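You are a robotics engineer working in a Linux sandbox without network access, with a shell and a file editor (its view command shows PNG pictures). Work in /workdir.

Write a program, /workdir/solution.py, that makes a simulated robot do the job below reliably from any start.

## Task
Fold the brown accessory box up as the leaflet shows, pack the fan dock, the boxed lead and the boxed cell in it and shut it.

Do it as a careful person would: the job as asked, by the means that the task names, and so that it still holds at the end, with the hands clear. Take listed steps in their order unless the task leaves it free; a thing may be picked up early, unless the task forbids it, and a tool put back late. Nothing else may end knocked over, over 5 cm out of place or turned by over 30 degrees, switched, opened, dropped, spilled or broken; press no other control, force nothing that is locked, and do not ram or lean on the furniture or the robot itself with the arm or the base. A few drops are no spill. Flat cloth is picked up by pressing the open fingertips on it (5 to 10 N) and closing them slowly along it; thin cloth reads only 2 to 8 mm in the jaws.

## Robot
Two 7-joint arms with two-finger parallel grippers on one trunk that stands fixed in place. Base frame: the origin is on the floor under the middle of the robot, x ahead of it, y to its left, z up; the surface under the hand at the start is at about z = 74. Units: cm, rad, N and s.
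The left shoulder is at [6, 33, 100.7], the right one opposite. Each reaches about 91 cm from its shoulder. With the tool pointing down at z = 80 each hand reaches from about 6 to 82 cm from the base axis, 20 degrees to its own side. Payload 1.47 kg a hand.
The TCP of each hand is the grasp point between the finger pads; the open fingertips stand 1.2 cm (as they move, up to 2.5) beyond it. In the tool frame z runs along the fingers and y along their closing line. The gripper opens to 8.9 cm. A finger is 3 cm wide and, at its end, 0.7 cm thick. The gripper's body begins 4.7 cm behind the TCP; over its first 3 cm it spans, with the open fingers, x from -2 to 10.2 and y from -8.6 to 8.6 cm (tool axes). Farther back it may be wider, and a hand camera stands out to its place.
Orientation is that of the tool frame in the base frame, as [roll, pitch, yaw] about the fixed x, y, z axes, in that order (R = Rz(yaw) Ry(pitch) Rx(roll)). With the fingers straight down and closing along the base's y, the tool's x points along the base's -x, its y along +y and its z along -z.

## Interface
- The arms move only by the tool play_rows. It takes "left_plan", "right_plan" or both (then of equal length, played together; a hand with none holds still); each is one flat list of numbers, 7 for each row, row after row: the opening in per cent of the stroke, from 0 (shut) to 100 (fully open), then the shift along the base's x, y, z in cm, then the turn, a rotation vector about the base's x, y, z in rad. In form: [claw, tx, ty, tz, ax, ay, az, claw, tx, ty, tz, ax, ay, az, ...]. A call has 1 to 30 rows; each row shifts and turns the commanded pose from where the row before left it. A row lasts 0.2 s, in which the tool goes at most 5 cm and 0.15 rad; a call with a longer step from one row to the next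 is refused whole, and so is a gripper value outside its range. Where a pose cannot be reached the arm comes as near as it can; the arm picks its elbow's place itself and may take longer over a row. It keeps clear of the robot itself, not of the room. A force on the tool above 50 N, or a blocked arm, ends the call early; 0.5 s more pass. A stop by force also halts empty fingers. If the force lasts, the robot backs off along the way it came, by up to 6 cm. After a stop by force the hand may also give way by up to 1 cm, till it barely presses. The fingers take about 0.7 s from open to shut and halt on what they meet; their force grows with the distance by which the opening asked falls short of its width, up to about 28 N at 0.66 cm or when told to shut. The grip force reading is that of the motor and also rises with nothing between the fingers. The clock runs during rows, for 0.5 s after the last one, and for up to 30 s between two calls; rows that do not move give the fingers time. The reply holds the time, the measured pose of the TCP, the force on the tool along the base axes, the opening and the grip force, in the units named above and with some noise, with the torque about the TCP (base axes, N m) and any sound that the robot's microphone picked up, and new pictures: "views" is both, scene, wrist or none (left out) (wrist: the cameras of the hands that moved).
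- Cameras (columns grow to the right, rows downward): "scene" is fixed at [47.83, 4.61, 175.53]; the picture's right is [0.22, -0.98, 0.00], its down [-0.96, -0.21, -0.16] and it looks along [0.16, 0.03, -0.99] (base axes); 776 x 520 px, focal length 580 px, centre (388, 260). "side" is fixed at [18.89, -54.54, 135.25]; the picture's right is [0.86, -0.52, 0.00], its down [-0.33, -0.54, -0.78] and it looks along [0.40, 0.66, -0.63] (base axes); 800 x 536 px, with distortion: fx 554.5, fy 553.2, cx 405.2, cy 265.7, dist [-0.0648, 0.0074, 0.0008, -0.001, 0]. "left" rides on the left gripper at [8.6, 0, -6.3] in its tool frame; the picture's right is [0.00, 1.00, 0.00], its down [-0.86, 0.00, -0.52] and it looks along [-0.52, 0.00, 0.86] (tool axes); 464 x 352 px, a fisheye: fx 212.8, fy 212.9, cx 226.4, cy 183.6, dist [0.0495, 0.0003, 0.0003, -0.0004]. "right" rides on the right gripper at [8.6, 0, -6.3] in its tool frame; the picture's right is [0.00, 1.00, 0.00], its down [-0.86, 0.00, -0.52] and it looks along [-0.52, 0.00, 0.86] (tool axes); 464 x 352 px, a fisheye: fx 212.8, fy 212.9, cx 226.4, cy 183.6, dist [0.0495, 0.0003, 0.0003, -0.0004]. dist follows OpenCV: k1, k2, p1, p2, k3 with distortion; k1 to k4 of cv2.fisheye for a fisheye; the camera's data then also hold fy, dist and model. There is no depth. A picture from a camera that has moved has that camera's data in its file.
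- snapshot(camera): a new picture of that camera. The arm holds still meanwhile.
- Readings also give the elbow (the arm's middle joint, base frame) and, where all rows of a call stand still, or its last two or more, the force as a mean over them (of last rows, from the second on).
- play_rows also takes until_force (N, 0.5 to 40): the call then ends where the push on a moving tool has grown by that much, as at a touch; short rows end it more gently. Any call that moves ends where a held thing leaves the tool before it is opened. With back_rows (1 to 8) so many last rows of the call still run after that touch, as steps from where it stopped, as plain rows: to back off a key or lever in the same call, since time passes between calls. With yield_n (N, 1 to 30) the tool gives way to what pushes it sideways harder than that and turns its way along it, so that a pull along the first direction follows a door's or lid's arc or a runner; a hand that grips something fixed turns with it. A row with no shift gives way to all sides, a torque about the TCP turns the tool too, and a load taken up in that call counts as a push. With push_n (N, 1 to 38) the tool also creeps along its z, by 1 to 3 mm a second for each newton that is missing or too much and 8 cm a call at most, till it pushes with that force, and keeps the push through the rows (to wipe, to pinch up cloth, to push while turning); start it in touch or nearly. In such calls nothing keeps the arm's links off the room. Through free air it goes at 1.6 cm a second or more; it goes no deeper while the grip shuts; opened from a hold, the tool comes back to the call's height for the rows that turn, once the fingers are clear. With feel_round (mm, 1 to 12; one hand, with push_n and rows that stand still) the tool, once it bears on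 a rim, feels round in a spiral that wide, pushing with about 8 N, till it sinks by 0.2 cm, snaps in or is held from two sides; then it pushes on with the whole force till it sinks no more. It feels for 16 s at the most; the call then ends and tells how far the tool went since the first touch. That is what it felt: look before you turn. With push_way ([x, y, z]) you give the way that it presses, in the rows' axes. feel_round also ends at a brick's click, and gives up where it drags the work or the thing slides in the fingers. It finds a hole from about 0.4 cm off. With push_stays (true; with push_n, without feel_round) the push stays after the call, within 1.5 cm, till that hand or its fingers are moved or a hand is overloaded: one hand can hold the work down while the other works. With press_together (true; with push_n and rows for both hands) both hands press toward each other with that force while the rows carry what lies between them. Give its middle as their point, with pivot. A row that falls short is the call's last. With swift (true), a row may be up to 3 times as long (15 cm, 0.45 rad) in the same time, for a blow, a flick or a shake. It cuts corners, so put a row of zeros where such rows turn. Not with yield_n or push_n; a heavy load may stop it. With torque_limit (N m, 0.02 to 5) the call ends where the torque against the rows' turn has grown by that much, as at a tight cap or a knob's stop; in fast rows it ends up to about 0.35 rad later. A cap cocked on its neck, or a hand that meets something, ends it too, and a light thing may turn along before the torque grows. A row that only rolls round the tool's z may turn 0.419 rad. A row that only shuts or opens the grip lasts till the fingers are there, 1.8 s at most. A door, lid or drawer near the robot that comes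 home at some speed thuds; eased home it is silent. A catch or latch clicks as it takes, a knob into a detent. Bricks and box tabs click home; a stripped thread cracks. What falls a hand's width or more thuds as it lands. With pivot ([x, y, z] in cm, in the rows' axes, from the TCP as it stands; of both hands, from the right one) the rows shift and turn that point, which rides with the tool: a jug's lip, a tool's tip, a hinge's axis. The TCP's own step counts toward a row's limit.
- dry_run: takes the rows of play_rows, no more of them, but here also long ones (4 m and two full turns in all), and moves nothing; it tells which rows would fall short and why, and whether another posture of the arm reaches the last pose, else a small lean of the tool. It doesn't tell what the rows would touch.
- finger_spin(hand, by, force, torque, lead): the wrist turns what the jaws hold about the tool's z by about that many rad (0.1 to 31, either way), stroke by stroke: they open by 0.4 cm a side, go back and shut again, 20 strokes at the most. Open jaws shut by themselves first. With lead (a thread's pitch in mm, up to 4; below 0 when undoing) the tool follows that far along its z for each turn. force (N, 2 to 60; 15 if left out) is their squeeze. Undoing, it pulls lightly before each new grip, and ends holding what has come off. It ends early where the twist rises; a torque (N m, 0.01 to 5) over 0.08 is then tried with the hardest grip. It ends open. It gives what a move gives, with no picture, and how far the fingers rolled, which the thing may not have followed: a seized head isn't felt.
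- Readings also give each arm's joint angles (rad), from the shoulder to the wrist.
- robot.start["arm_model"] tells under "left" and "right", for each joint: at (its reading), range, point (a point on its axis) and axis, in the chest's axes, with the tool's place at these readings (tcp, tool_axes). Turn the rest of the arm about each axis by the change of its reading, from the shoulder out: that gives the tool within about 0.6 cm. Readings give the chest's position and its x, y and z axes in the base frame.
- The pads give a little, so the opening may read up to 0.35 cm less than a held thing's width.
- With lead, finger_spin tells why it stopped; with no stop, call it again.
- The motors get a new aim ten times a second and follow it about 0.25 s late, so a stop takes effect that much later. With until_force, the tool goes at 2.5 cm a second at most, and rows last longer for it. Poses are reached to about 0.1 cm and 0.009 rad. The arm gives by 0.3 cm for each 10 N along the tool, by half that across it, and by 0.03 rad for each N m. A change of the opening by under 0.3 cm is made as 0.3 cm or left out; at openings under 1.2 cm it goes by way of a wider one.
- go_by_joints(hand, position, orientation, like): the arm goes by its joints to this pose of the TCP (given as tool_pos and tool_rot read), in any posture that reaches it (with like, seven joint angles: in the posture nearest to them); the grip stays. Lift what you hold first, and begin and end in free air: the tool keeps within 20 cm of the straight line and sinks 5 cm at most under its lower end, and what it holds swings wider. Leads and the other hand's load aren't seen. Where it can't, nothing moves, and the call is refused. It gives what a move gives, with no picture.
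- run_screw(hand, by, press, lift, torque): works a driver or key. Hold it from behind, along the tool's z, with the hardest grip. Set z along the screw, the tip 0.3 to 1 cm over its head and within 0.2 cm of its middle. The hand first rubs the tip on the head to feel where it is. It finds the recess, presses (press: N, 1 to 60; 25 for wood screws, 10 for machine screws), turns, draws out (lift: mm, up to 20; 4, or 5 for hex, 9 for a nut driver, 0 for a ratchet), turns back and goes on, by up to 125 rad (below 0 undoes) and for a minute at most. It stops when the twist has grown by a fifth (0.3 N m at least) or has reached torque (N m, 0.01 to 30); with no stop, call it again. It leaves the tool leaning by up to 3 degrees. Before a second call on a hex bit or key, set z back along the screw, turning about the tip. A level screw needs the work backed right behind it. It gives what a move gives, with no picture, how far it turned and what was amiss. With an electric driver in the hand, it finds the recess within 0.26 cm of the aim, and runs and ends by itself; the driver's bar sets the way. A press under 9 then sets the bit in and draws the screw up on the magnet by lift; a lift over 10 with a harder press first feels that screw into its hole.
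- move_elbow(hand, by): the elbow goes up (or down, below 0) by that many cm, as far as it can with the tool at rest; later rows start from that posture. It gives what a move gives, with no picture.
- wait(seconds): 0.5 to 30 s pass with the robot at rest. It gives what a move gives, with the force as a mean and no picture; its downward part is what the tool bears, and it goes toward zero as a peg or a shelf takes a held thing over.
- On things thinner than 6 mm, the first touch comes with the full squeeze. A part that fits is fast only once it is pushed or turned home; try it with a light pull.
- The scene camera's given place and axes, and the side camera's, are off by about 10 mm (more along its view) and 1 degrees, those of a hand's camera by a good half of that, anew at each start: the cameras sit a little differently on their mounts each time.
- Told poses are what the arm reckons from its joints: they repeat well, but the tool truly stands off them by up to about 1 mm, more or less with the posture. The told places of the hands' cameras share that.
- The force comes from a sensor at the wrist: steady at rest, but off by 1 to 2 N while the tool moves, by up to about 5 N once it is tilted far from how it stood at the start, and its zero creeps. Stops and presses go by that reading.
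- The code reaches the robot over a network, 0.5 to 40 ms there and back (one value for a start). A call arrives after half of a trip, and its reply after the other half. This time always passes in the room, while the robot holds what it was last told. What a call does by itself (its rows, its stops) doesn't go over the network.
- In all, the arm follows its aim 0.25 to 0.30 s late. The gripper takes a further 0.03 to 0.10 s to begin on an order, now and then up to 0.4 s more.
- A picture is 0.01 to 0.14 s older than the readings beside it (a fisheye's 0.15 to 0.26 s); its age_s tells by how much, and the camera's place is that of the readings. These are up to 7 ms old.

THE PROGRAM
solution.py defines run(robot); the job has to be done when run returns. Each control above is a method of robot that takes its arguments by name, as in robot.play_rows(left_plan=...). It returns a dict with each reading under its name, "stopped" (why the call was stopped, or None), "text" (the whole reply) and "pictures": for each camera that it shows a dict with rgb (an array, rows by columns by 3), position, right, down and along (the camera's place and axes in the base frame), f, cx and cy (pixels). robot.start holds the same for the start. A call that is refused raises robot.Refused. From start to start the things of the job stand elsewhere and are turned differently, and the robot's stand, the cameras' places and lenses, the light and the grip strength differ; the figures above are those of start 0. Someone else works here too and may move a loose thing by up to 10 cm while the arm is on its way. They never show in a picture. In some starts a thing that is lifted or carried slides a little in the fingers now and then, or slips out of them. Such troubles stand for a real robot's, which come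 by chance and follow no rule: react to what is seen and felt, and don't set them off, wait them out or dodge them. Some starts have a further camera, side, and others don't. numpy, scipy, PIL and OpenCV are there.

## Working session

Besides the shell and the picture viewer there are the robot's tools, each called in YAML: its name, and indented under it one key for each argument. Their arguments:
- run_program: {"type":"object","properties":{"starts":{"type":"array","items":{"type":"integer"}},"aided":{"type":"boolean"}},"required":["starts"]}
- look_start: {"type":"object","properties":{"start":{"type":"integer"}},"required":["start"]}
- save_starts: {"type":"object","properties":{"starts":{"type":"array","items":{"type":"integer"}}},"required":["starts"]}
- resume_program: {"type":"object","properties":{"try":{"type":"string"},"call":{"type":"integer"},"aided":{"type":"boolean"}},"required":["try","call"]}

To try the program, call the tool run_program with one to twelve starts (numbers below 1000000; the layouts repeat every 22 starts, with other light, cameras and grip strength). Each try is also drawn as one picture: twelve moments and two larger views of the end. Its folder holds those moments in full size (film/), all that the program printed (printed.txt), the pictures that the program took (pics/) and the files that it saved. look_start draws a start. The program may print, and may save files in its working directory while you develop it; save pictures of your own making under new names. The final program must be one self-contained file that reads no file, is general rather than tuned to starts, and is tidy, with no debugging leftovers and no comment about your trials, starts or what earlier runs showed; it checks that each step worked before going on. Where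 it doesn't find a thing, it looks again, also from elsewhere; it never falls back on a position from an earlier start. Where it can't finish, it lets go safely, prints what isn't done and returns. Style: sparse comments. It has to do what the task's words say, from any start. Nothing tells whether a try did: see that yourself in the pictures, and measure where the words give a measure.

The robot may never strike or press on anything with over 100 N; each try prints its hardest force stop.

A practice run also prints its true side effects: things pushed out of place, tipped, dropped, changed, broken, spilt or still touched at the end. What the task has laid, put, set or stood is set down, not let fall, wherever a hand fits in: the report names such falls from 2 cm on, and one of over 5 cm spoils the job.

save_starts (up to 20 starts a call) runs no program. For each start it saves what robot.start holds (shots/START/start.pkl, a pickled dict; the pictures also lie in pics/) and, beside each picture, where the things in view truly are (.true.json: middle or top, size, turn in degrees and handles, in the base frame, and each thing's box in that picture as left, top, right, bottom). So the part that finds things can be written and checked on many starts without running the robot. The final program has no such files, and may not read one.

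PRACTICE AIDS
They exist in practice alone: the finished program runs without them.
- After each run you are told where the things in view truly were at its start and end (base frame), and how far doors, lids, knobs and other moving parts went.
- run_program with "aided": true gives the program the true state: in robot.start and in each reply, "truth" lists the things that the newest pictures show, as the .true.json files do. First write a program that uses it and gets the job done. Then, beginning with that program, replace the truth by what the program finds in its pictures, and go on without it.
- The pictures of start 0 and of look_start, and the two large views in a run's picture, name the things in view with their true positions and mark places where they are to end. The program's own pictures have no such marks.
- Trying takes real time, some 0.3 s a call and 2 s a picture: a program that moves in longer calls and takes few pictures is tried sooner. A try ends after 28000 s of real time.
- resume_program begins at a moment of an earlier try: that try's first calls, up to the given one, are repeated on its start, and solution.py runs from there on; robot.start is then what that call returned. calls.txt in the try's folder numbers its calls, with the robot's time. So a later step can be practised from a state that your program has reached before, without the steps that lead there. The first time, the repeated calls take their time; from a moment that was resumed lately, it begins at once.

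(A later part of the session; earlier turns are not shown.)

run_program:
  starts: [0,6,9,13,18,20]
  aided: true

```text
start 0: the program ran to its end; ended at 46 s after 25 calls; force stops 0; side effects: none; picture: runs/062_start0/film.png
truly, at the start (base frame, cm): brown accessory box middle [61.3, 2.9, 74.1], turned 160.0 degrees; fan dock middle [53.6, 26.0, 75.0], turned 75.0 degrees; brown accessory box inside top [61.3, 2.7, 74.3], turned 160.0 degrees; boxed lead middle [52.9, 37.5, 74.9], turned 53.0 degrees; boxed cell middle [82.5, -5.2, 75.0], turned -88.0 degrees; brown accessory box right back ear middle [46.3, -2.9, 74.1], turned to 0.0 degrees (shut 90.0, open 0.0); brown accessory box right lid wing middle [43.7, -13.0, 74.1], turned to 0.0 degrees (shut 90.0, open 0.0); brown accessory box back wall middle [57.7, -7.1, 74.1], turned to -0.0 degrees (shut 90.0, open 0.0); brown accessory box lid middle [54.2, -16.6, 74.1], turned to 0.0 degrees (shut 90.0, open 0.0); brown accessory box right side middle [50.0, 7.1, 74.1], turned to 0.0 degrees (shut 90.0, open 0.0); brown accessory box lid flap middle [50.8, -25.6, 74.1], turned to 0.0 degrees (shut 90.0, open 0.0); brown accessory box left lid wing middle [64.4, -20.7, 74.1], turned to 0.0 degrees (shut 90.0, open 0.0); brown accessory box left back ear middle [69.0, -11.2, 74.1], turned to 0.0 degrees (shut 90.0, open 0.0); brown accessory box right front ear middle [53.7, 17.1, 74.1], turned to -0.0 degrees (shut 90.0, open 0.0); brown accessory box left side middle [72.7, -1.3, 74.1], turned to 0.0 degrees (shut 90.0, open 0.0); brown accessory box front wall middle [65.0, 12.8, 74.1], turned to -0.0 degrees (shut 90.0, open 0.0)
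truly, at the end (base frame, cm): brown accessory box middle [61.3, 2.9, 74.1], turned 160.0 degrees; fan dock middle [53.6, 26.0, 75.0], turned 75.0 degrees; brown accessory box inside top [61.3, 2.7, 74.3], turned 160.0 degrees; boxed lead middle [52.9, 37.5, 74.9], turned 53.0 degrees; boxed cell middle [82.5, -5.2, 75.0], turned -88.0 degrees; brown accessory box lid flap middle [50.8, -25.6, 74.1], turned to 0.0 degrees (shut 90.0, open 0.0); brown accessory box right front ear middle [53.7, 17.1, 74.1], turned to -0.0 degrees (shut 90.0, open 0.0); brown accessory box lid middle [54.2, -16.6, 74.1], turned to 0.0 degrees (shut 90.0, open 0.0); brown accessory box right lid wing middle [43.7, -13.0, 74.1], turned to 0.0 degrees (shut 90.0, open 0.0); brown accessory box left lid wing middle [64.4, -20.7, 74.1], turned to 0.0 degrees (shut 90.0, open 0.0); brown accessory box right side middle [50.0, 7.1, 74.1], turned to 0.0 degrees (shut 90.0, open 0.0); brown accessory box inner wall middle [66.9, 18.0, 74.1], turned to -0.0 degrees (shut 90.0, open 0.0); brown accessory box wall top middle [66.0, 15.5, 74.1], turned to -0.0 degrees (shut 90.0, open 0.0); brown accessory box front wall middle [65.0, 12.8, 74.1], turned to -0.0 degrees (shut 90.0, open 0.0); brown accessory box back wall middle [57.7, -7.1, 74.1], turned to -0.0 degrees (shut 90.0, open 0.0); brown accessory box right back ear middle [46.3, -2.9, 74.1], turned to 0.0 degrees (shut 90.0, open 0.0)
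truly, parts that move: brown accessory box right back ear turns from 90 (shut) to 0 (open) degrees: 0 at the start, 0 to 0 on the way, 0 at the end; brown accessory box right lid wing turns from 90 (shut) to 0 (open) degrees: 0 at the start, 0 to 0 on the way, 0 at the end; brown accessory box back wall turns from 90 (shut) to 0 (open) degrees: -0 at the start, -0 to -0 on the way, -0 at the end; brown accessory box lid turns from 90 (shut) to 0 (open) degrees: 0 at the start, 0 to 0 on the way, 0 at the end; brown accessory box right side turns from 90 (shut) to 0 (open) degrees: 0 at the start, 0 to 0 on the way, 0 at the end; brown accessory box lid flap turns from 90 (shut) to 0 (open) degrees: 0 at the start, 0 to 0 on the way, 0 at the end; brown accessory box left lid wing turns from 90 (shut) to 0 (open) degrees: 0 at the start, 0 to 0 on the way, 0 at the end; brown accessory box left back ear turns from 90 (shut) to 0 (open) degrees: 0 at the start, 0 to 0 on the way, 0 at the end
8 [ 0.07  0.09 -0.16] 0.2751380829799359 {'scene': array([ 1.39,  1.09,  1.12, -0.  , -0.01, -0.  ]), 'right': array([-0.05, -0.01, -0.47, -0.01,  0.01, -0.01]), 'left': array([-0.13, -0.77, -0.04,  0.01,  0.  , -0.01]), 'side': array([ 0.43,  0.42,  0.21, -0.01, -0.01, -0.02])}

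start 6: the program ran to its end; ended at 45 s after 25 calls; force stops 0; side effects: none; picture: runs/062_start6/film.png
truly, at the start (base frame, cm): brown accessory box middle [52.9, 2.4, 74.1], turned -177.0 degrees; fan dock middle [61.7, 37.5, 75.0], turned 128.0 degrees; brown accessory box inside top [52.9, 2.2, 74.3], turned -177.0 degrees; boxed lead middle [44.6, 30.1, 74.9], turned 170.0 degrees; boxed cell middle [63.6, -37.1, 75.0], turned 110.0 degrees; brown accessory box right back ear middle [41.3, -8.8, 74.1], turned to 0.0 degrees (shut 90.0, open 0.0); brown accessory box right side middle [40.8, 1.7, 74.1], turned to 0.0 degrees (shut 90.0, open 0.0); brown accessory box right lid wing middle [42.9, -19.2, 74.1], turned to 0.0 degrees (shut 90.0, open 0.0); brown accessory box back wall middle [53.4, -8.2, 74.1], turned to -0.0 degrees (shut 90.0, open 0.0); brown accessory box right front ear middle [40.2, 12.5, 74.1], turned to -0.0 degrees (shut 90.0, open 0.0); brown accessory box inner wall middle [52.0, 18.5, 74.1], turned to -0.0 degrees (shut 90.0, open 0.0); brown accessory box wall top middle [52.2, 15.8, 74.1], turned to -0.0 degrees (shut 90.0, open 0.0); brown accessory box lid middle [53.9, -18.3, 74.1], turned to 0.0 degrees (shut 90.0, open 0.0); brown accessory box front wall middle [52.3, 13.0, 74.1], turned to -0.0 degrees (shut 90.0, open 0.0); brown accessory box lid flap middle [54.4, -28.0, 74.1], turned to 0.0 degrees (shut 90.0, open 0.0); brown accessory box left back ear middle [65.5, -7.6, 74.1], turned to 0.0 degrees (shut 90.0, open 0.0)
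truly, at the end (base frame, cm): brown accessory box middle [52.9, 2.4, 74.1], turned -177.0 degrees; fan dock middle [61.7, 37.5, 75.0], turned 128.0 degrees; brown accessory box inside top [52.9, 2.2, 74.3], turned -177.0 degrees; boxed lead middle [44.6, 30.1, 74.9], turned 170.0 degrees; boxed cell middle [63.6, -37.1, 75.0], turned 110.0 degrees; brown accessory box lid flap middle [54.4, -28.0, 74.1], turned to 0.0 degrees (shut 90.0, open 0.0); brown accessory box right lid wing middle [42.9, -19.2, 74.1], turned to 0.0 degrees (shut 90.0, open 0.0); brown accessory box inner wall middle [52.0, 18.5, 74.1], turned to -0.0 degrees (shut 90.0, open 0.0); brown accessory box lid middle [53.9, -18.3, 74.1], turned to 0.0 degrees (shut 90.0, open 0.0); brown accessory box wall top middle [52.2, 15.8, 74.1], turned to -0.0 degrees (shut 90.0, open 0.0); brown accessory box right front ear middle [40.2, 12.5, 74.1], turned to -0.0 degrees (shut 90.0, open 0.0); brown accessory box front wall middle [52.3, 13.0, 74.1], turned to -0.0 degrees (shut 90.0, open 0.0); brown accessory box right back ear middle [41.3, -8.8, 74.1], turned to 0.0 degrees (shut 90.0, open 0.0); brown accessory box left lid wing middle [65.0, -18.1, 74.1], turned to 0.0 degrees (shut 90.0, open 0.0); brown accessory box back wall middle [53.4, -8.2, 74.1], turned to -0.0 degrees (shut 90.0, open 0.0); brown accessory box left front ear middle [64.4, 13.7, 74.1], turned to -0.0 degrees (shut 90.0, open 0.0)
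truly, parts that move: brown accessory box right back ear turns from 90 (shut) to 0 (open) degrees: 0 at the start, 0 to 0 on the way, 0 at the end; brown accessory box right side turns from 90 (shut) to 0 (open) degrees: 0 at the start, 0 to 0 on the way, 0 at the end; brown accessory box right lid wing turns from 90 (shut) to 0 (open) degrees: 0 at the start, 0 to 0 on the way, 0 at the end; brown accessory box back wall turns from 90 (shut) to 0 (open) degrees: -0 at the start, -0 to -0 on the way, -0 at the end; brown accessory box right front ear turns from 90 (shut) to 0 (open) degrees: -0 at the start, -0 to -0 on the way, -0 at the end; brown accessory box inner wall turns from 90 (shut) to 0 (open) degrees: -0 at the start, -0 to -0 on the way, -0 at the end; brown accessory box wall top turns from 90 (shut) to 0 (open) degrees: -0 at the start, -0 to -0 on the way, -0 at the end; brown accessory box lid turns from 90 (shut) to 0 (open) degrees: 0 at the start, 0 to 0 on the way, 0 at the end
8 [-0.04  0.    0.  ] -0.2434150403993698 {'scene': array([ 0.7 ,  0.51,  0.86,  0.01, -0.  , -0.01]), 'right': array([-0.4 ,  0.47,  1.49, -0.01, -0.  ,  0.01]), 'left': array([ 0.05,  0.17,  0.77, -0.  , -0.  , -0.  ]), 'side': array([-0.66,  0.12,  0.94, -0.  ,  0.  ,  0.01])}

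start 9: the program ran to its end; ended at 37 s after 22 calls; force stops 0; side effects: none; picture: runs/062_start9/film.png
truly, at the start (base frame, cm): brown accessory box middle [57.1, -2.6, 74.1], turned -156.0 degrees; fan dock middle [77.0, 12.2, 75.0], turned -94.0 degrees; brown accessory box inside top [57.2, -2.8, 74.3], turned -156.0 degrees; boxed lead middle [68.4, 21.2, 74.9], turned 92.0 degrees; boxed cell middle [82.4, -46.3, 75.0], turned 103.0 degrees; brown accessory box left front ear middle [63.7, 12.2, 74.1], turned to -0.0 degrees (shut 90.0, open 0.0); brown accessory box inner wall middle [50.4, 12.1, 74.1], turned to -0.0 degrees (shut 90.0, open 0.0); brown accessory box wall top middle [51.6, 9.6, 74.1], turned to -0.0 degrees (shut 90.0, open 0.0); brown accessory box front wall middle [52.7, 7.1, 74.1], turned to -0.0 degrees (shut 90.0, open 0.0); brown accessory box left side middle [68.2, 2.4, 74.1], turned to 0.0 degrees (shut 90.0, open 0.0); brown accessory box right front ear middle [41.7, 2.2, 74.1], turned to -0.0 degrees (shut 90.0, open 0.0); brown accessory box right back ear middle [50.5, -17.2, 74.1], turned to 0.0 degrees (shut 90.0, open 0.0); brown accessory box right side middle [46.1, -7.6, 74.1], turned to 0.0 degrees (shut 90.0, open 0.0); brown accessory box right lid wing middle [55.7, -26.4, 74.1], turned to 0.0 degrees (shut 90.0, open 0.0); brown accessory box left back ear middle [72.5, -7.2, 74.1], turned to 0.0 degrees (shut 90.0, open 0.0); brown accessory box back wall middle [61.5, -12.3, 74.1], turned to -0.0 degrees (shut 90.0, open 0.0)
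truly, at the end (base frame, cm): brown accessory box middle [57.1, -2.6, 74.1], turned -156.0 degrees; fan dock middle [77.0, 12.2, 75.0], turned -94.0 degrees; brown accessory box inside top [57.2, -2.8, 74.3], turned -156.0 degrees; boxed lead middle [68.4, 21.2, 74.9], turned 92.0 degrees; boxed cell middle [82.4, -46.3, 75.0], turned 103.0 degrees; brown accessory box right lid wing middle [55.7, -26.4, 74.1], turned to 0.0 degrees (shut 90.0, open 0.0); brown accessory box right back ear middle [50.5, -17.2, 74.1], turned to 0.0 degrees (shut 90.0, open 0.0); brown accessory box inner wall middle [50.4, 12.1, 74.1], turned to -0.0 degrees (shut 90.0, open 0.0); brown accessory box lid middle [65.7, -21.5, 74.1], turned to 0.0 degrees (shut 90.0, open 0.0); brown accessory box wall top middle [51.6, 9.6, 74.1], turned to -0.0 degrees (shut 90.0, open 0.0); brown accessory box lid flap middle [69.7, -30.3, 74.1], turned to 0.0 degrees (shut 90.0, open 0.0); brown accessory box right side middle [46.1, -7.6, 74.1], turned to 0.0 degrees (shut 90.0, open 0.0); brown accessory box back wall middle [61.5, -12.3, 74.1], turned to -0.0 degrees (shut 90.0, open 0.0); brown accessory box front wall middle [52.7, 7.1, 74.1], turned to -0.0 degrees (shut 90.0, open 0.0); brown accessory box left front ear middle [63.7, 12.2, 74.1], turned to -0.0 degrees (shut 90.0, open 0.0); brown accessory box right front ear middle [41.7, 2.2, 74.1], turned to -0.0 degrees (shut 90.0, open 0.0)
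truly, parts that move: brown accessory box left front ear turns from 90 (shut) to 0 (open) degrees: -0 at the start, -0 to -0 on the way, -0 at the end; brown accessory box inner wall turns from 90 (shut) to 0 (open) degrees: -0 at the start, -0 to -0 on the way, -0 at the end; brown accessory box wall top turns from 90 (shut) to 0 (open) degrees: -0 at the start, -0 to -0 on the way, -0 at the end; brown accessory box front wall turns from 90 (shut) to 0 (open) degrees: -0 at the start, -0 to -0 on the way, -0 at the end; brown accessory box left side turns from 90 (shut) to 0 (open) degrees: 0 at the start, 0 to 0 on the way, 0 at the end; brown accessory box right front ear turns from 90 (shut) to 0 (open) degrees: -0 at the start, -0 to -0 on the way, -0 at the end; brown accessory box right back ear turns from 90 (shut) to 0 (open) degrees: 0 at the start, 0 to 0 on the way, 0 at the end; brown accessory box right side turns from 90 (shut) to 0 (open) degrees: 0 at the start, 0 to 0 on the way, 0 at the end
7 [-0.01  0.06 -0.11] -0.2390982791493741 {'scene': array([ 1.41, -0.46,  2.07, -0.01, -0.  ,  0.01]), 'right': array([ 0.34, -0.82, -0.03,  0.  , -0.  , -0.01]), 'left': array([ 0.37,  0.19, -0.11, -0.  , -0.  , -0.  ]), 'side': array([0.04, 0.62, 0.81, 0.  , 0.  , 0.01])}

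start 13: the program ran to its end; ended at 48 s after 25 calls; force stops 0; side effects: none; picture: runs/062_start13/film.png
truly, at the start (base frame, cm): brown accessory box middle [52.4, 8.8, 74.1], turned -179.0 degrees; fan dock middle [73.7, 24.1, 75.0], turned -61.0 degrees; brown accessory box inside top [52.4, 8.6, 74.3], turned -179.0 degrees; boxed lead middle [55.5, 40.8, 74.9], turned 156.0 degrees; boxed cell middle [46.1, -42.6, 75.0], turned -155.0 degrees; brown accessory box right lid wing middle [41.6, -12.4, 74.1], turned to 0.0 degrees (shut 90.0, open 0.0); brown accessory box lid middle [52.7, -12.0, 74.1], turned to 0.0 degrees (shut 90.0, open 0.0); brown accessory box lid flap middle [52.9, -21.6, 74.1], turned to 0.0 degrees (shut 90.0, open 0.0); brown accessory box right back ear middle [40.5, -2.0, 74.1], turned to 0.0 degrees (shut 90.0, open 0.0); brown accessory box back wall middle [52.6, -1.9, 74.1], turned to -0.0 degrees (shut 90.0, open 0.0); brown accessory box right front ear middle [40.1, 19.3, 74.1], turned to -0.0 degrees (shut 90.0, open 0.0); brown accessory box left lid wing middle [63.8, -12.1, 74.1], turned to 0.0 degrees (shut 90.0, open 0.0); brown accessory box inner wall middle [52.2, 24.9, 74.1], turned to -0.0 degrees (shut 90.0, open 0.0); brown accessory box wall top middle [52.2, 22.2, 74.1], turned to -0.0 degrees (shut 90.0, open 0.0); brown accessory box front wall middle [52.3, 19.4, 74.1], turned to -0.0 degrees (shut 90.0, open 0.0); brown accessory box right side middle [40.3, 8.6, 74.1], turned to 0.0 degrees (shut 90.0, open 0.0)
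truly, at the end (base frame, cm): brown accessory box middle [52.4, 8.8, 74.1], turned -179.0 degrees; fan dock middle [73.7, 24.1, 75.0], turned -61.0 degrees; brown accessory box inside top [52.4, 8.6, 74.3], turned -179.0 degrees; boxed lead middle [55.5, 40.8, 74.9], turned 156.0 degrees; boxed cell middle [46.1, -42.6, 75.0], turned -155.0 degrees; brown accessory box inner wall middle [52.2, 24.9, 74.1], turned to -0.0 degrees (shut 90.0, open 0.0); brown accessory box right front ear middle [40.1, 19.3, 74.1], turned to -0.0 degrees (shut 90.0, open 0.0); brown accessory box wall top middle [52.2, 22.2, 74.1], turned to -0.0 degrees (shut 90.0, open 0.0); brown accessory box lid flap middle [52.9, -21.6, 74.1], turned to 0.0 degrees (shut 90.0, open 0.0); brown accessory box front wall middle [52.3, 19.4, 74.1], turned to -0.0 degrees (shut 90.0, open 0.0); brown accessory box right lid wing middle [41.6, -12.4, 74.1], turned to 0.0 degrees (shut 90.0, open 0.0); brown accessory box lid middle [52.7, -12.0, 74.1], turned to 0.0 degrees (shut 90.0, open 0.0); brown accessory box right side middle [40.3, 8.6, 74.1], turned to 0.0 degrees (shut 90.0, open 0.0); brown accessory box left front ear middle [64.3, 19.7, 74.1], turned to -0.0 degrees (shut 90.0, open 0.0); brown accessory box left lid wing middle [63.8, -12.1, 74.1], turned to 0.0 degrees (shut 90.0, open 0.0); brown accessory box right back ear middle [40.5, -2.0, 74.1], turned to 0.0 degrees (shut 90.0, open 0.0)
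truly, parts that move: brown accessory box right lid wing turns from 90 (shut) to 0 (open) degrees: 0 at the start, 0 to 0 on the way, 0 at the end; brown accessory box lid turns from 90 (shut) to 0 (open) degrees: 0 at the start, 0 to 0 on the way, 0 at the end; brown accessory box lid flap turns from 90 (shut) to 0 (open) degrees: 0 at the start, 0 to 0 on the way, 0 at the end; brown accessory box right back ear turns from 90 (shut) to 0 (open) degrees: 0 at the start, 0 to 0 on the way, 0 at the end; brown accessory box back wall turns from 90 (shut) to 0 (open) degrees: -0 at the start, -0 to -0 on the way, -0 at the end; brown accessory box right front ear turns from 90 (shut) to 0 (open) degrees: -0 at the start, -0 to -0 on the way, -0 at the end; brown accessory box left lid wing turns from 90 (shut) to 0 (open) degrees: 0 at the start, 0 to 0 on the way, 0 at the end; brown accessory box inner wall turns from 90 (shut) to 0 (open) degrees: -0 at the start, -0 to -0 on the way, -0 at the end
8 [-0.04  0.06 -0.04] 0.010092744508256146 {'scene': array([ 0.68, -0.24, -0.91, -0.01,  0.01, -0.  ]), 'right': array([ 0.44, -0.47, -0.81, -0.  ,  0.  , -0.01]), 'left': array([ 0.54,  0.29,  0.04,  0.  ,  0.01, -0.01]), 'side': array([ 0.4 , -0.17,  2.66, -0.01, -0.01, -0.  ])}

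start 18: the program ran to its end; ended at 47 s after 25 calls; force stops 0; side effects: none; picture: runs/062_start18/film.png
truly, at the start (base frame, cm): brown accessory box middle [58.1, -4.8, 74.1], turned 44.0 degrees; fan dock middle [75.1, 29.9, 75.0], turned -30.0 degrees; brown accessory box inside top [58.0, -4.6, 74.3], turned 44.0 degrees; boxed lead middle [57.5, 36.4, 74.9], turned 76.0 degrees; boxed cell middle [63.3, -35.2, 75.0], turned -67.0 degrees; brown accessory box lid flap middle [37.2, 17.2, 74.1], turned to 0.0 degrees (shut 90.0, open 0.0); brown accessory box lid middle [43.8, 10.2, 74.1], turned to -0.0 degrees (shut 90.0, open 0.0); brown accessory box right lid wing middle [51.6, 18.1, 74.1], turned to 0.0 degrees (shut 90.0, open 0.0); brown accessory box left side middle [49.4, -13.1, 74.1], turned to 0.0 degrees (shut 90.0, open 0.0); brown accessory box back wall middle [50.8, 2.9, 74.1], turned to -0.0 degrees (shut 90.0, open 0.0); brown accessory box left lid wing middle [35.6, 2.8, 74.1], turned to 0.0 degrees (shut 90.0, open 0.0); brown accessory box left back ear middle [42.1, -5.5, 74.1], turned to 0.0 degrees (shut 90.0, open 0.0); brown accessory box right back ear middle [59.6, 11.2, 74.1], turned to 0.0 degrees (shut 90.0, open 0.0); brown accessory box left front ear middle [56.8, -20.9, 74.1], turned to -0.0 degrees (shut 90.0, open 0.0); brown accessory box front wall middle [65.5, -12.4, 74.1], turned to -0.0 degrees (shut 90.0, open 0.0); brown accessory box right side middle [66.9, 3.6, 74.1], turned to 0.0 degrees (shut 90.0, open 0.0)
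truly, at the end (base frame, cm): brown accessory box middle [58.1, -4.8, 74.1], turned 44.0 degrees; fan dock middle [75.1, 29.9, 75.0], turned -30.0 degrees; brown accessory box inside top [58.0, -4.6, 74.3], turned 44.0 degrees; boxed lead middle [57.5, 36.4, 74.9], turned 76.0 degrees; boxed cell middle [63.3, -35.2, 75.0], turned -67.0 degrees; brown accessory box lid flap middle [37.2, 17.2, 74.1], turned to 0.0 degrees (shut 90.0, open 0.0); brown accessory box right lid wing middle [51.6, 18.1, 74.1], turned to 0.0 degrees (shut 90.0, open 0.0); brown accessory box left front ear middle [56.8, -20.9, 74.1], turned to -0.0 degrees (shut 90.0, open 0.0); brown accessory box left side middle [49.4, -13.1, 74.1], turned to 0.0 degrees (shut 90.0, open 0.0); brown accessory box lid middle [43.8, 10.2, 74.1], turned to -0.0 degrees (shut 90.0, open 0.0); brown accessory box right back ear middle [59.6, 11.2, 74.1], turned to 0.0 degrees (shut 90.0, open 0.0); brown accessory box left back ear middle [42.1, -5.5, 74.1], turned to 0.0 degrees (shut 90.0, open 0.0); brown accessory box front wall middle [65.5, -12.4, 74.1], turned to -0.0 degrees (shut 90.0, open 0.0); brown accessory box wall top middle [67.4, -14.5, 74.1], turned to -0.0 degrees (shut 90.0, open 0.0); brown accessory box inner wall middle [69.3, -16.4, 74.1], turned to -0.0 degrees (shut 90.0, open 0.0); brown accessory box left lid wing middle [35.6, 2.8, 74.1], turned to 0.0 degrees (shut 90.0, open 0.0)
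truly, parts that move: brown accessory box lid flap turns from 90 (shut) to 0 (open) degrees: 0 at the start, 0 to 0 on the way, 0 at the end; brown accessory box lid turns from 90 (shut) to 0 (open) degrees: -0 at the start, -0 to -0 on the way, -0 at the end; brown accessory box right lid wing turns from 90 (shut) to 0 (open) degrees: 0 at the start, 0 to 0 on the way, 0 at the end; brown accessory box left side turns from 90 (shut) to 0 (open) degrees: 0 at the start, 0 to 0 on the way, 0 at the end; brown accessory box back wall turns from 90 (shut) to 0 (open) degrees: -0 at the start, -0 to -0 on the way, -0 at the end; brown accessory box left lid wing turns from 90 (shut) to 0 (open) degrees: 0 at the start, 0 to 0 on the way, 0 at the end; brown accessory box left back ear turns from 90 (shut) to 0 (open) degrees: 0 at the start, 0 to 0 on the way, 0 at the end; brown accessory box right back ear turns from 90 (shut) to 0 (open) degrees: 0 at the start, 0 to 0 on the way, 0 at the end
8 [ 0.13  0.02 -0.06] 0.047670518985263755 {'scene': array([-0.5 ,  1.36,  1.41,  0.02,  0.01, -0.02]), 'right': array([ 0.03, -0.12,  0.58, -0.  , -0.01, -0.  ]), 'left': array([ 0.55, -0.18,  0.61, -0.  ,  0.01, -0.  ]), 'side': array([ 0.51,  0.55,  0.12,  0.  , -0.01, -0.01])}

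start 20: the program ran to its end; ended at 48 s after 25 calls; force stops 0; side effects: none; picture: runs/062_start20/film.png
truly, at the start (base frame, cm): brown accessory box middle [67.4, 7.9, 74.1], turned 143.0 degrees; fan dock middle [71.7, 33.6, 75.0], turned -106.0 degrees; brown accessory box inside top [67.3, 7.8, 74.3], turned 143.0 degrees; boxed lead middle [54.5, 26.5, 74.9], turned -167.0 degrees; boxed cell middle [70.8, -36.9, 75.0], turned -158.0 degrees; brown accessory box lid flap middle [49.0, -16.3, 74.1], turned to 0.0 degrees (shut 90.0, open 0.0); brown accessory box right lid wing middle [45.8, -2.2, 74.1], turned to 0.0 degrees (shut 90.0, open 0.0); brown accessory box lid middle [54.8, -8.6, 74.1], turned to 0.0 degrees (shut 90.0, open 0.0); brown accessory box right side middle [57.7, 15.2, 74.1], turned to 0.0 degrees (shut 90.0, open 0.0); brown accessory box right front ear middle [64.2, 23.8, 74.1], turned to -0.0 degrees (shut 90.0, open 0.0); brown accessory box right back ear middle [51.3, 6.8, 74.1], turned to 0.0 degrees (shut 90.0, open 0.0); brown accessory box left lid wing middle [63.5, -15.6, 74.1], turned to 0.0 degrees (shut 90.0, open 0.0); brown accessory box back wall middle [60.9, -0.6, 74.1], turned to -0.0 degrees (shut 90.0, open 0.0); brown accessory box left back ear middle [70.6, -7.8, 74.1], turned to 0.0 degrees (shut 90.0, open 0.0); brown accessory box front wall middle [73.8, 16.4, 74.1], turned to -0.0 degrees (shut 90.0, open 0.0); brown accessory box wall top middle [75.5, 18.6, 74.1], turned to -0.0 degrees (shut 90.0, open 0.0)
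truly, at the end (base frame, cm): brown accessory box middle [67.4, 7.9, 74.1], turned 143.0 degrees; fan dock middle [71.7, 33.6, 75.0], turned -106.0 degrees; brown accessory box inside top [67.3, 7.8, 74.3], turned 143.0 degrees; boxed lead middle [54.5, 26.5, 74.9], turned -167.0 degrees; boxed cell middle [70.8, -36.9, 75.0], turned -158.0 degrees; brown accessory box lid flap middle [49.0, -16.3, 74.1], turned to 0.0 degrees (shut 90.0, open 0.0); brown accessory box right front ear middle [64.2, 23.8, 74.1], turned to -0.0 degrees (shut 90.0, open 0.0); brown accessory box right side middle [57.7, 15.2, 74.1], turned to 0.0 degrees (shut 90.0, open 0.0); brown accessory box left lid wing middle [63.5, -15.6, 74.1], turned to 0.0 degrees (shut 90.0, open 0.0); brown accessory box lid middle [54.8, -8.6, 74.1], turned to 0.0 degrees (shut 90.0, open 0.0); brown accessory box right back ear middle [51.3, 6.8, 74.1], turned to 0.0 degrees (shut 90.0, open 0.0); brown accessory box right lid wing middle [45.8, -2.2, 74.1], turned to 0.0 degrees (shut 90.0, open 0.0); brown accessory box front wall middle [73.8, 16.4, 74.1], turned to -0.0 degrees (shut 90.0, open 0.0); brown accessory box wall top middle [75.5, 18.6, 74.1], turned to -0.0 degrees (shut 90.0, open 0.0)
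truly, parts that move: brown accessory box lid flap turns from 90 (shut) to 0 (open) degrees: 0 at the start, 0 to 0 on the way, 0 at the end; brown accessory box right lid wing turns from 90 (shut) to 0 (open) degrees: 0 at the start, 0 to 0 on the way, 0 at the end; brown accessory box lid turns from 90 (shut) to 0 (open) degrees: 0 at the start, 0 to 0 on the way, 0 at the end; brown accessory box right side turns from 90 (shut) to 0 (open) degrees: 0 at the start, 0 to 0 on the way, 0 at the end; brown accessory box right front ear turns from 90 (shut) to 0 (open) degrees: -0 at the start, -0 to -0 on the way, -0 at the end; brown accessory box right back ear turns from 90 (shut) to 0 (open) degrees: 0 at the start, 0 to 0 on the way, 0 at the end; brown accessory box left lid wing turns from 90 (shut) to 0 (open) degrees: 0 at the start, 0 to 0 on the way, 0 at the end; brown accessory box back wall turns from 90 (shut) to 0 (open) degrees: -0 at the start, -0 to -0 on the way, -0 at the end
8 [ 0.01 -0.04 -0.08] -0.011113503386710022 {'scene': array([ 0.19, -0.05,  3.08,  0.03, -0.  ,  0.01]), 'right': array([ 0.44,  0.06, -0.3 , -0.  ,  0.  , -0.  ]), 'left': array([ 0.47, -0.1 ,  0.65, -0.  ,  0.01, -0.01]), 'side': array([0.01, 0.22, 0.5 , 0.  , 0.01, 0.  ])}
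```

```bash
cd /workdir; ls; ls dev; wc -l dev/*.py; cat dev/mk.sh
```

```text
dev
pics
runs
shots
solution.py
start0
tmp
aid.py
aid_old.py
base.py
core.py
e1.py
e2.py
e3.py
e4.py
e5.py
e6.py
e7.py
fold.py
fold_old.py
items.py
lib0.py
m1.py
m2.py
m3.py
mk.sh
mont.py
off.py
ortho.py
pack.py
see.py
shape.py
  129 dev/aid.py
   70 dev/aid_old.py
   94 dev/base.py
  217 dev/core.py
   14 dev/e1.py
   22 dev/e2.py
   30 dev/e3.py
   36 dev/e4.py
   38 dev/e5.py
   42 dev/e6.py
   22 dev/e7.py
  351 dev/fold.py
  199 dev/fold_old.py
    0 dev/items.py
  100 dev/lib0.py
   16 dev/m1.py
   10 dev/m2.py
    4 dev/m3.py
   16 dev/mont.py
   25 dev/off.py
   26 dev/ortho.py
    0 dev/pack.py
  153 dev/see.py
   83 dev/shape.py
 1697 total
#!/bin/bash
cd /workdir; cat dev/core.py dev/shape.py dev/see.py dev/items.py dev/base.py dev/fold.py dev/pack.py dev/aid.py "$1" > solution.py; python3 -c "import ast;ast.parse(open('solution.py').read())"
```

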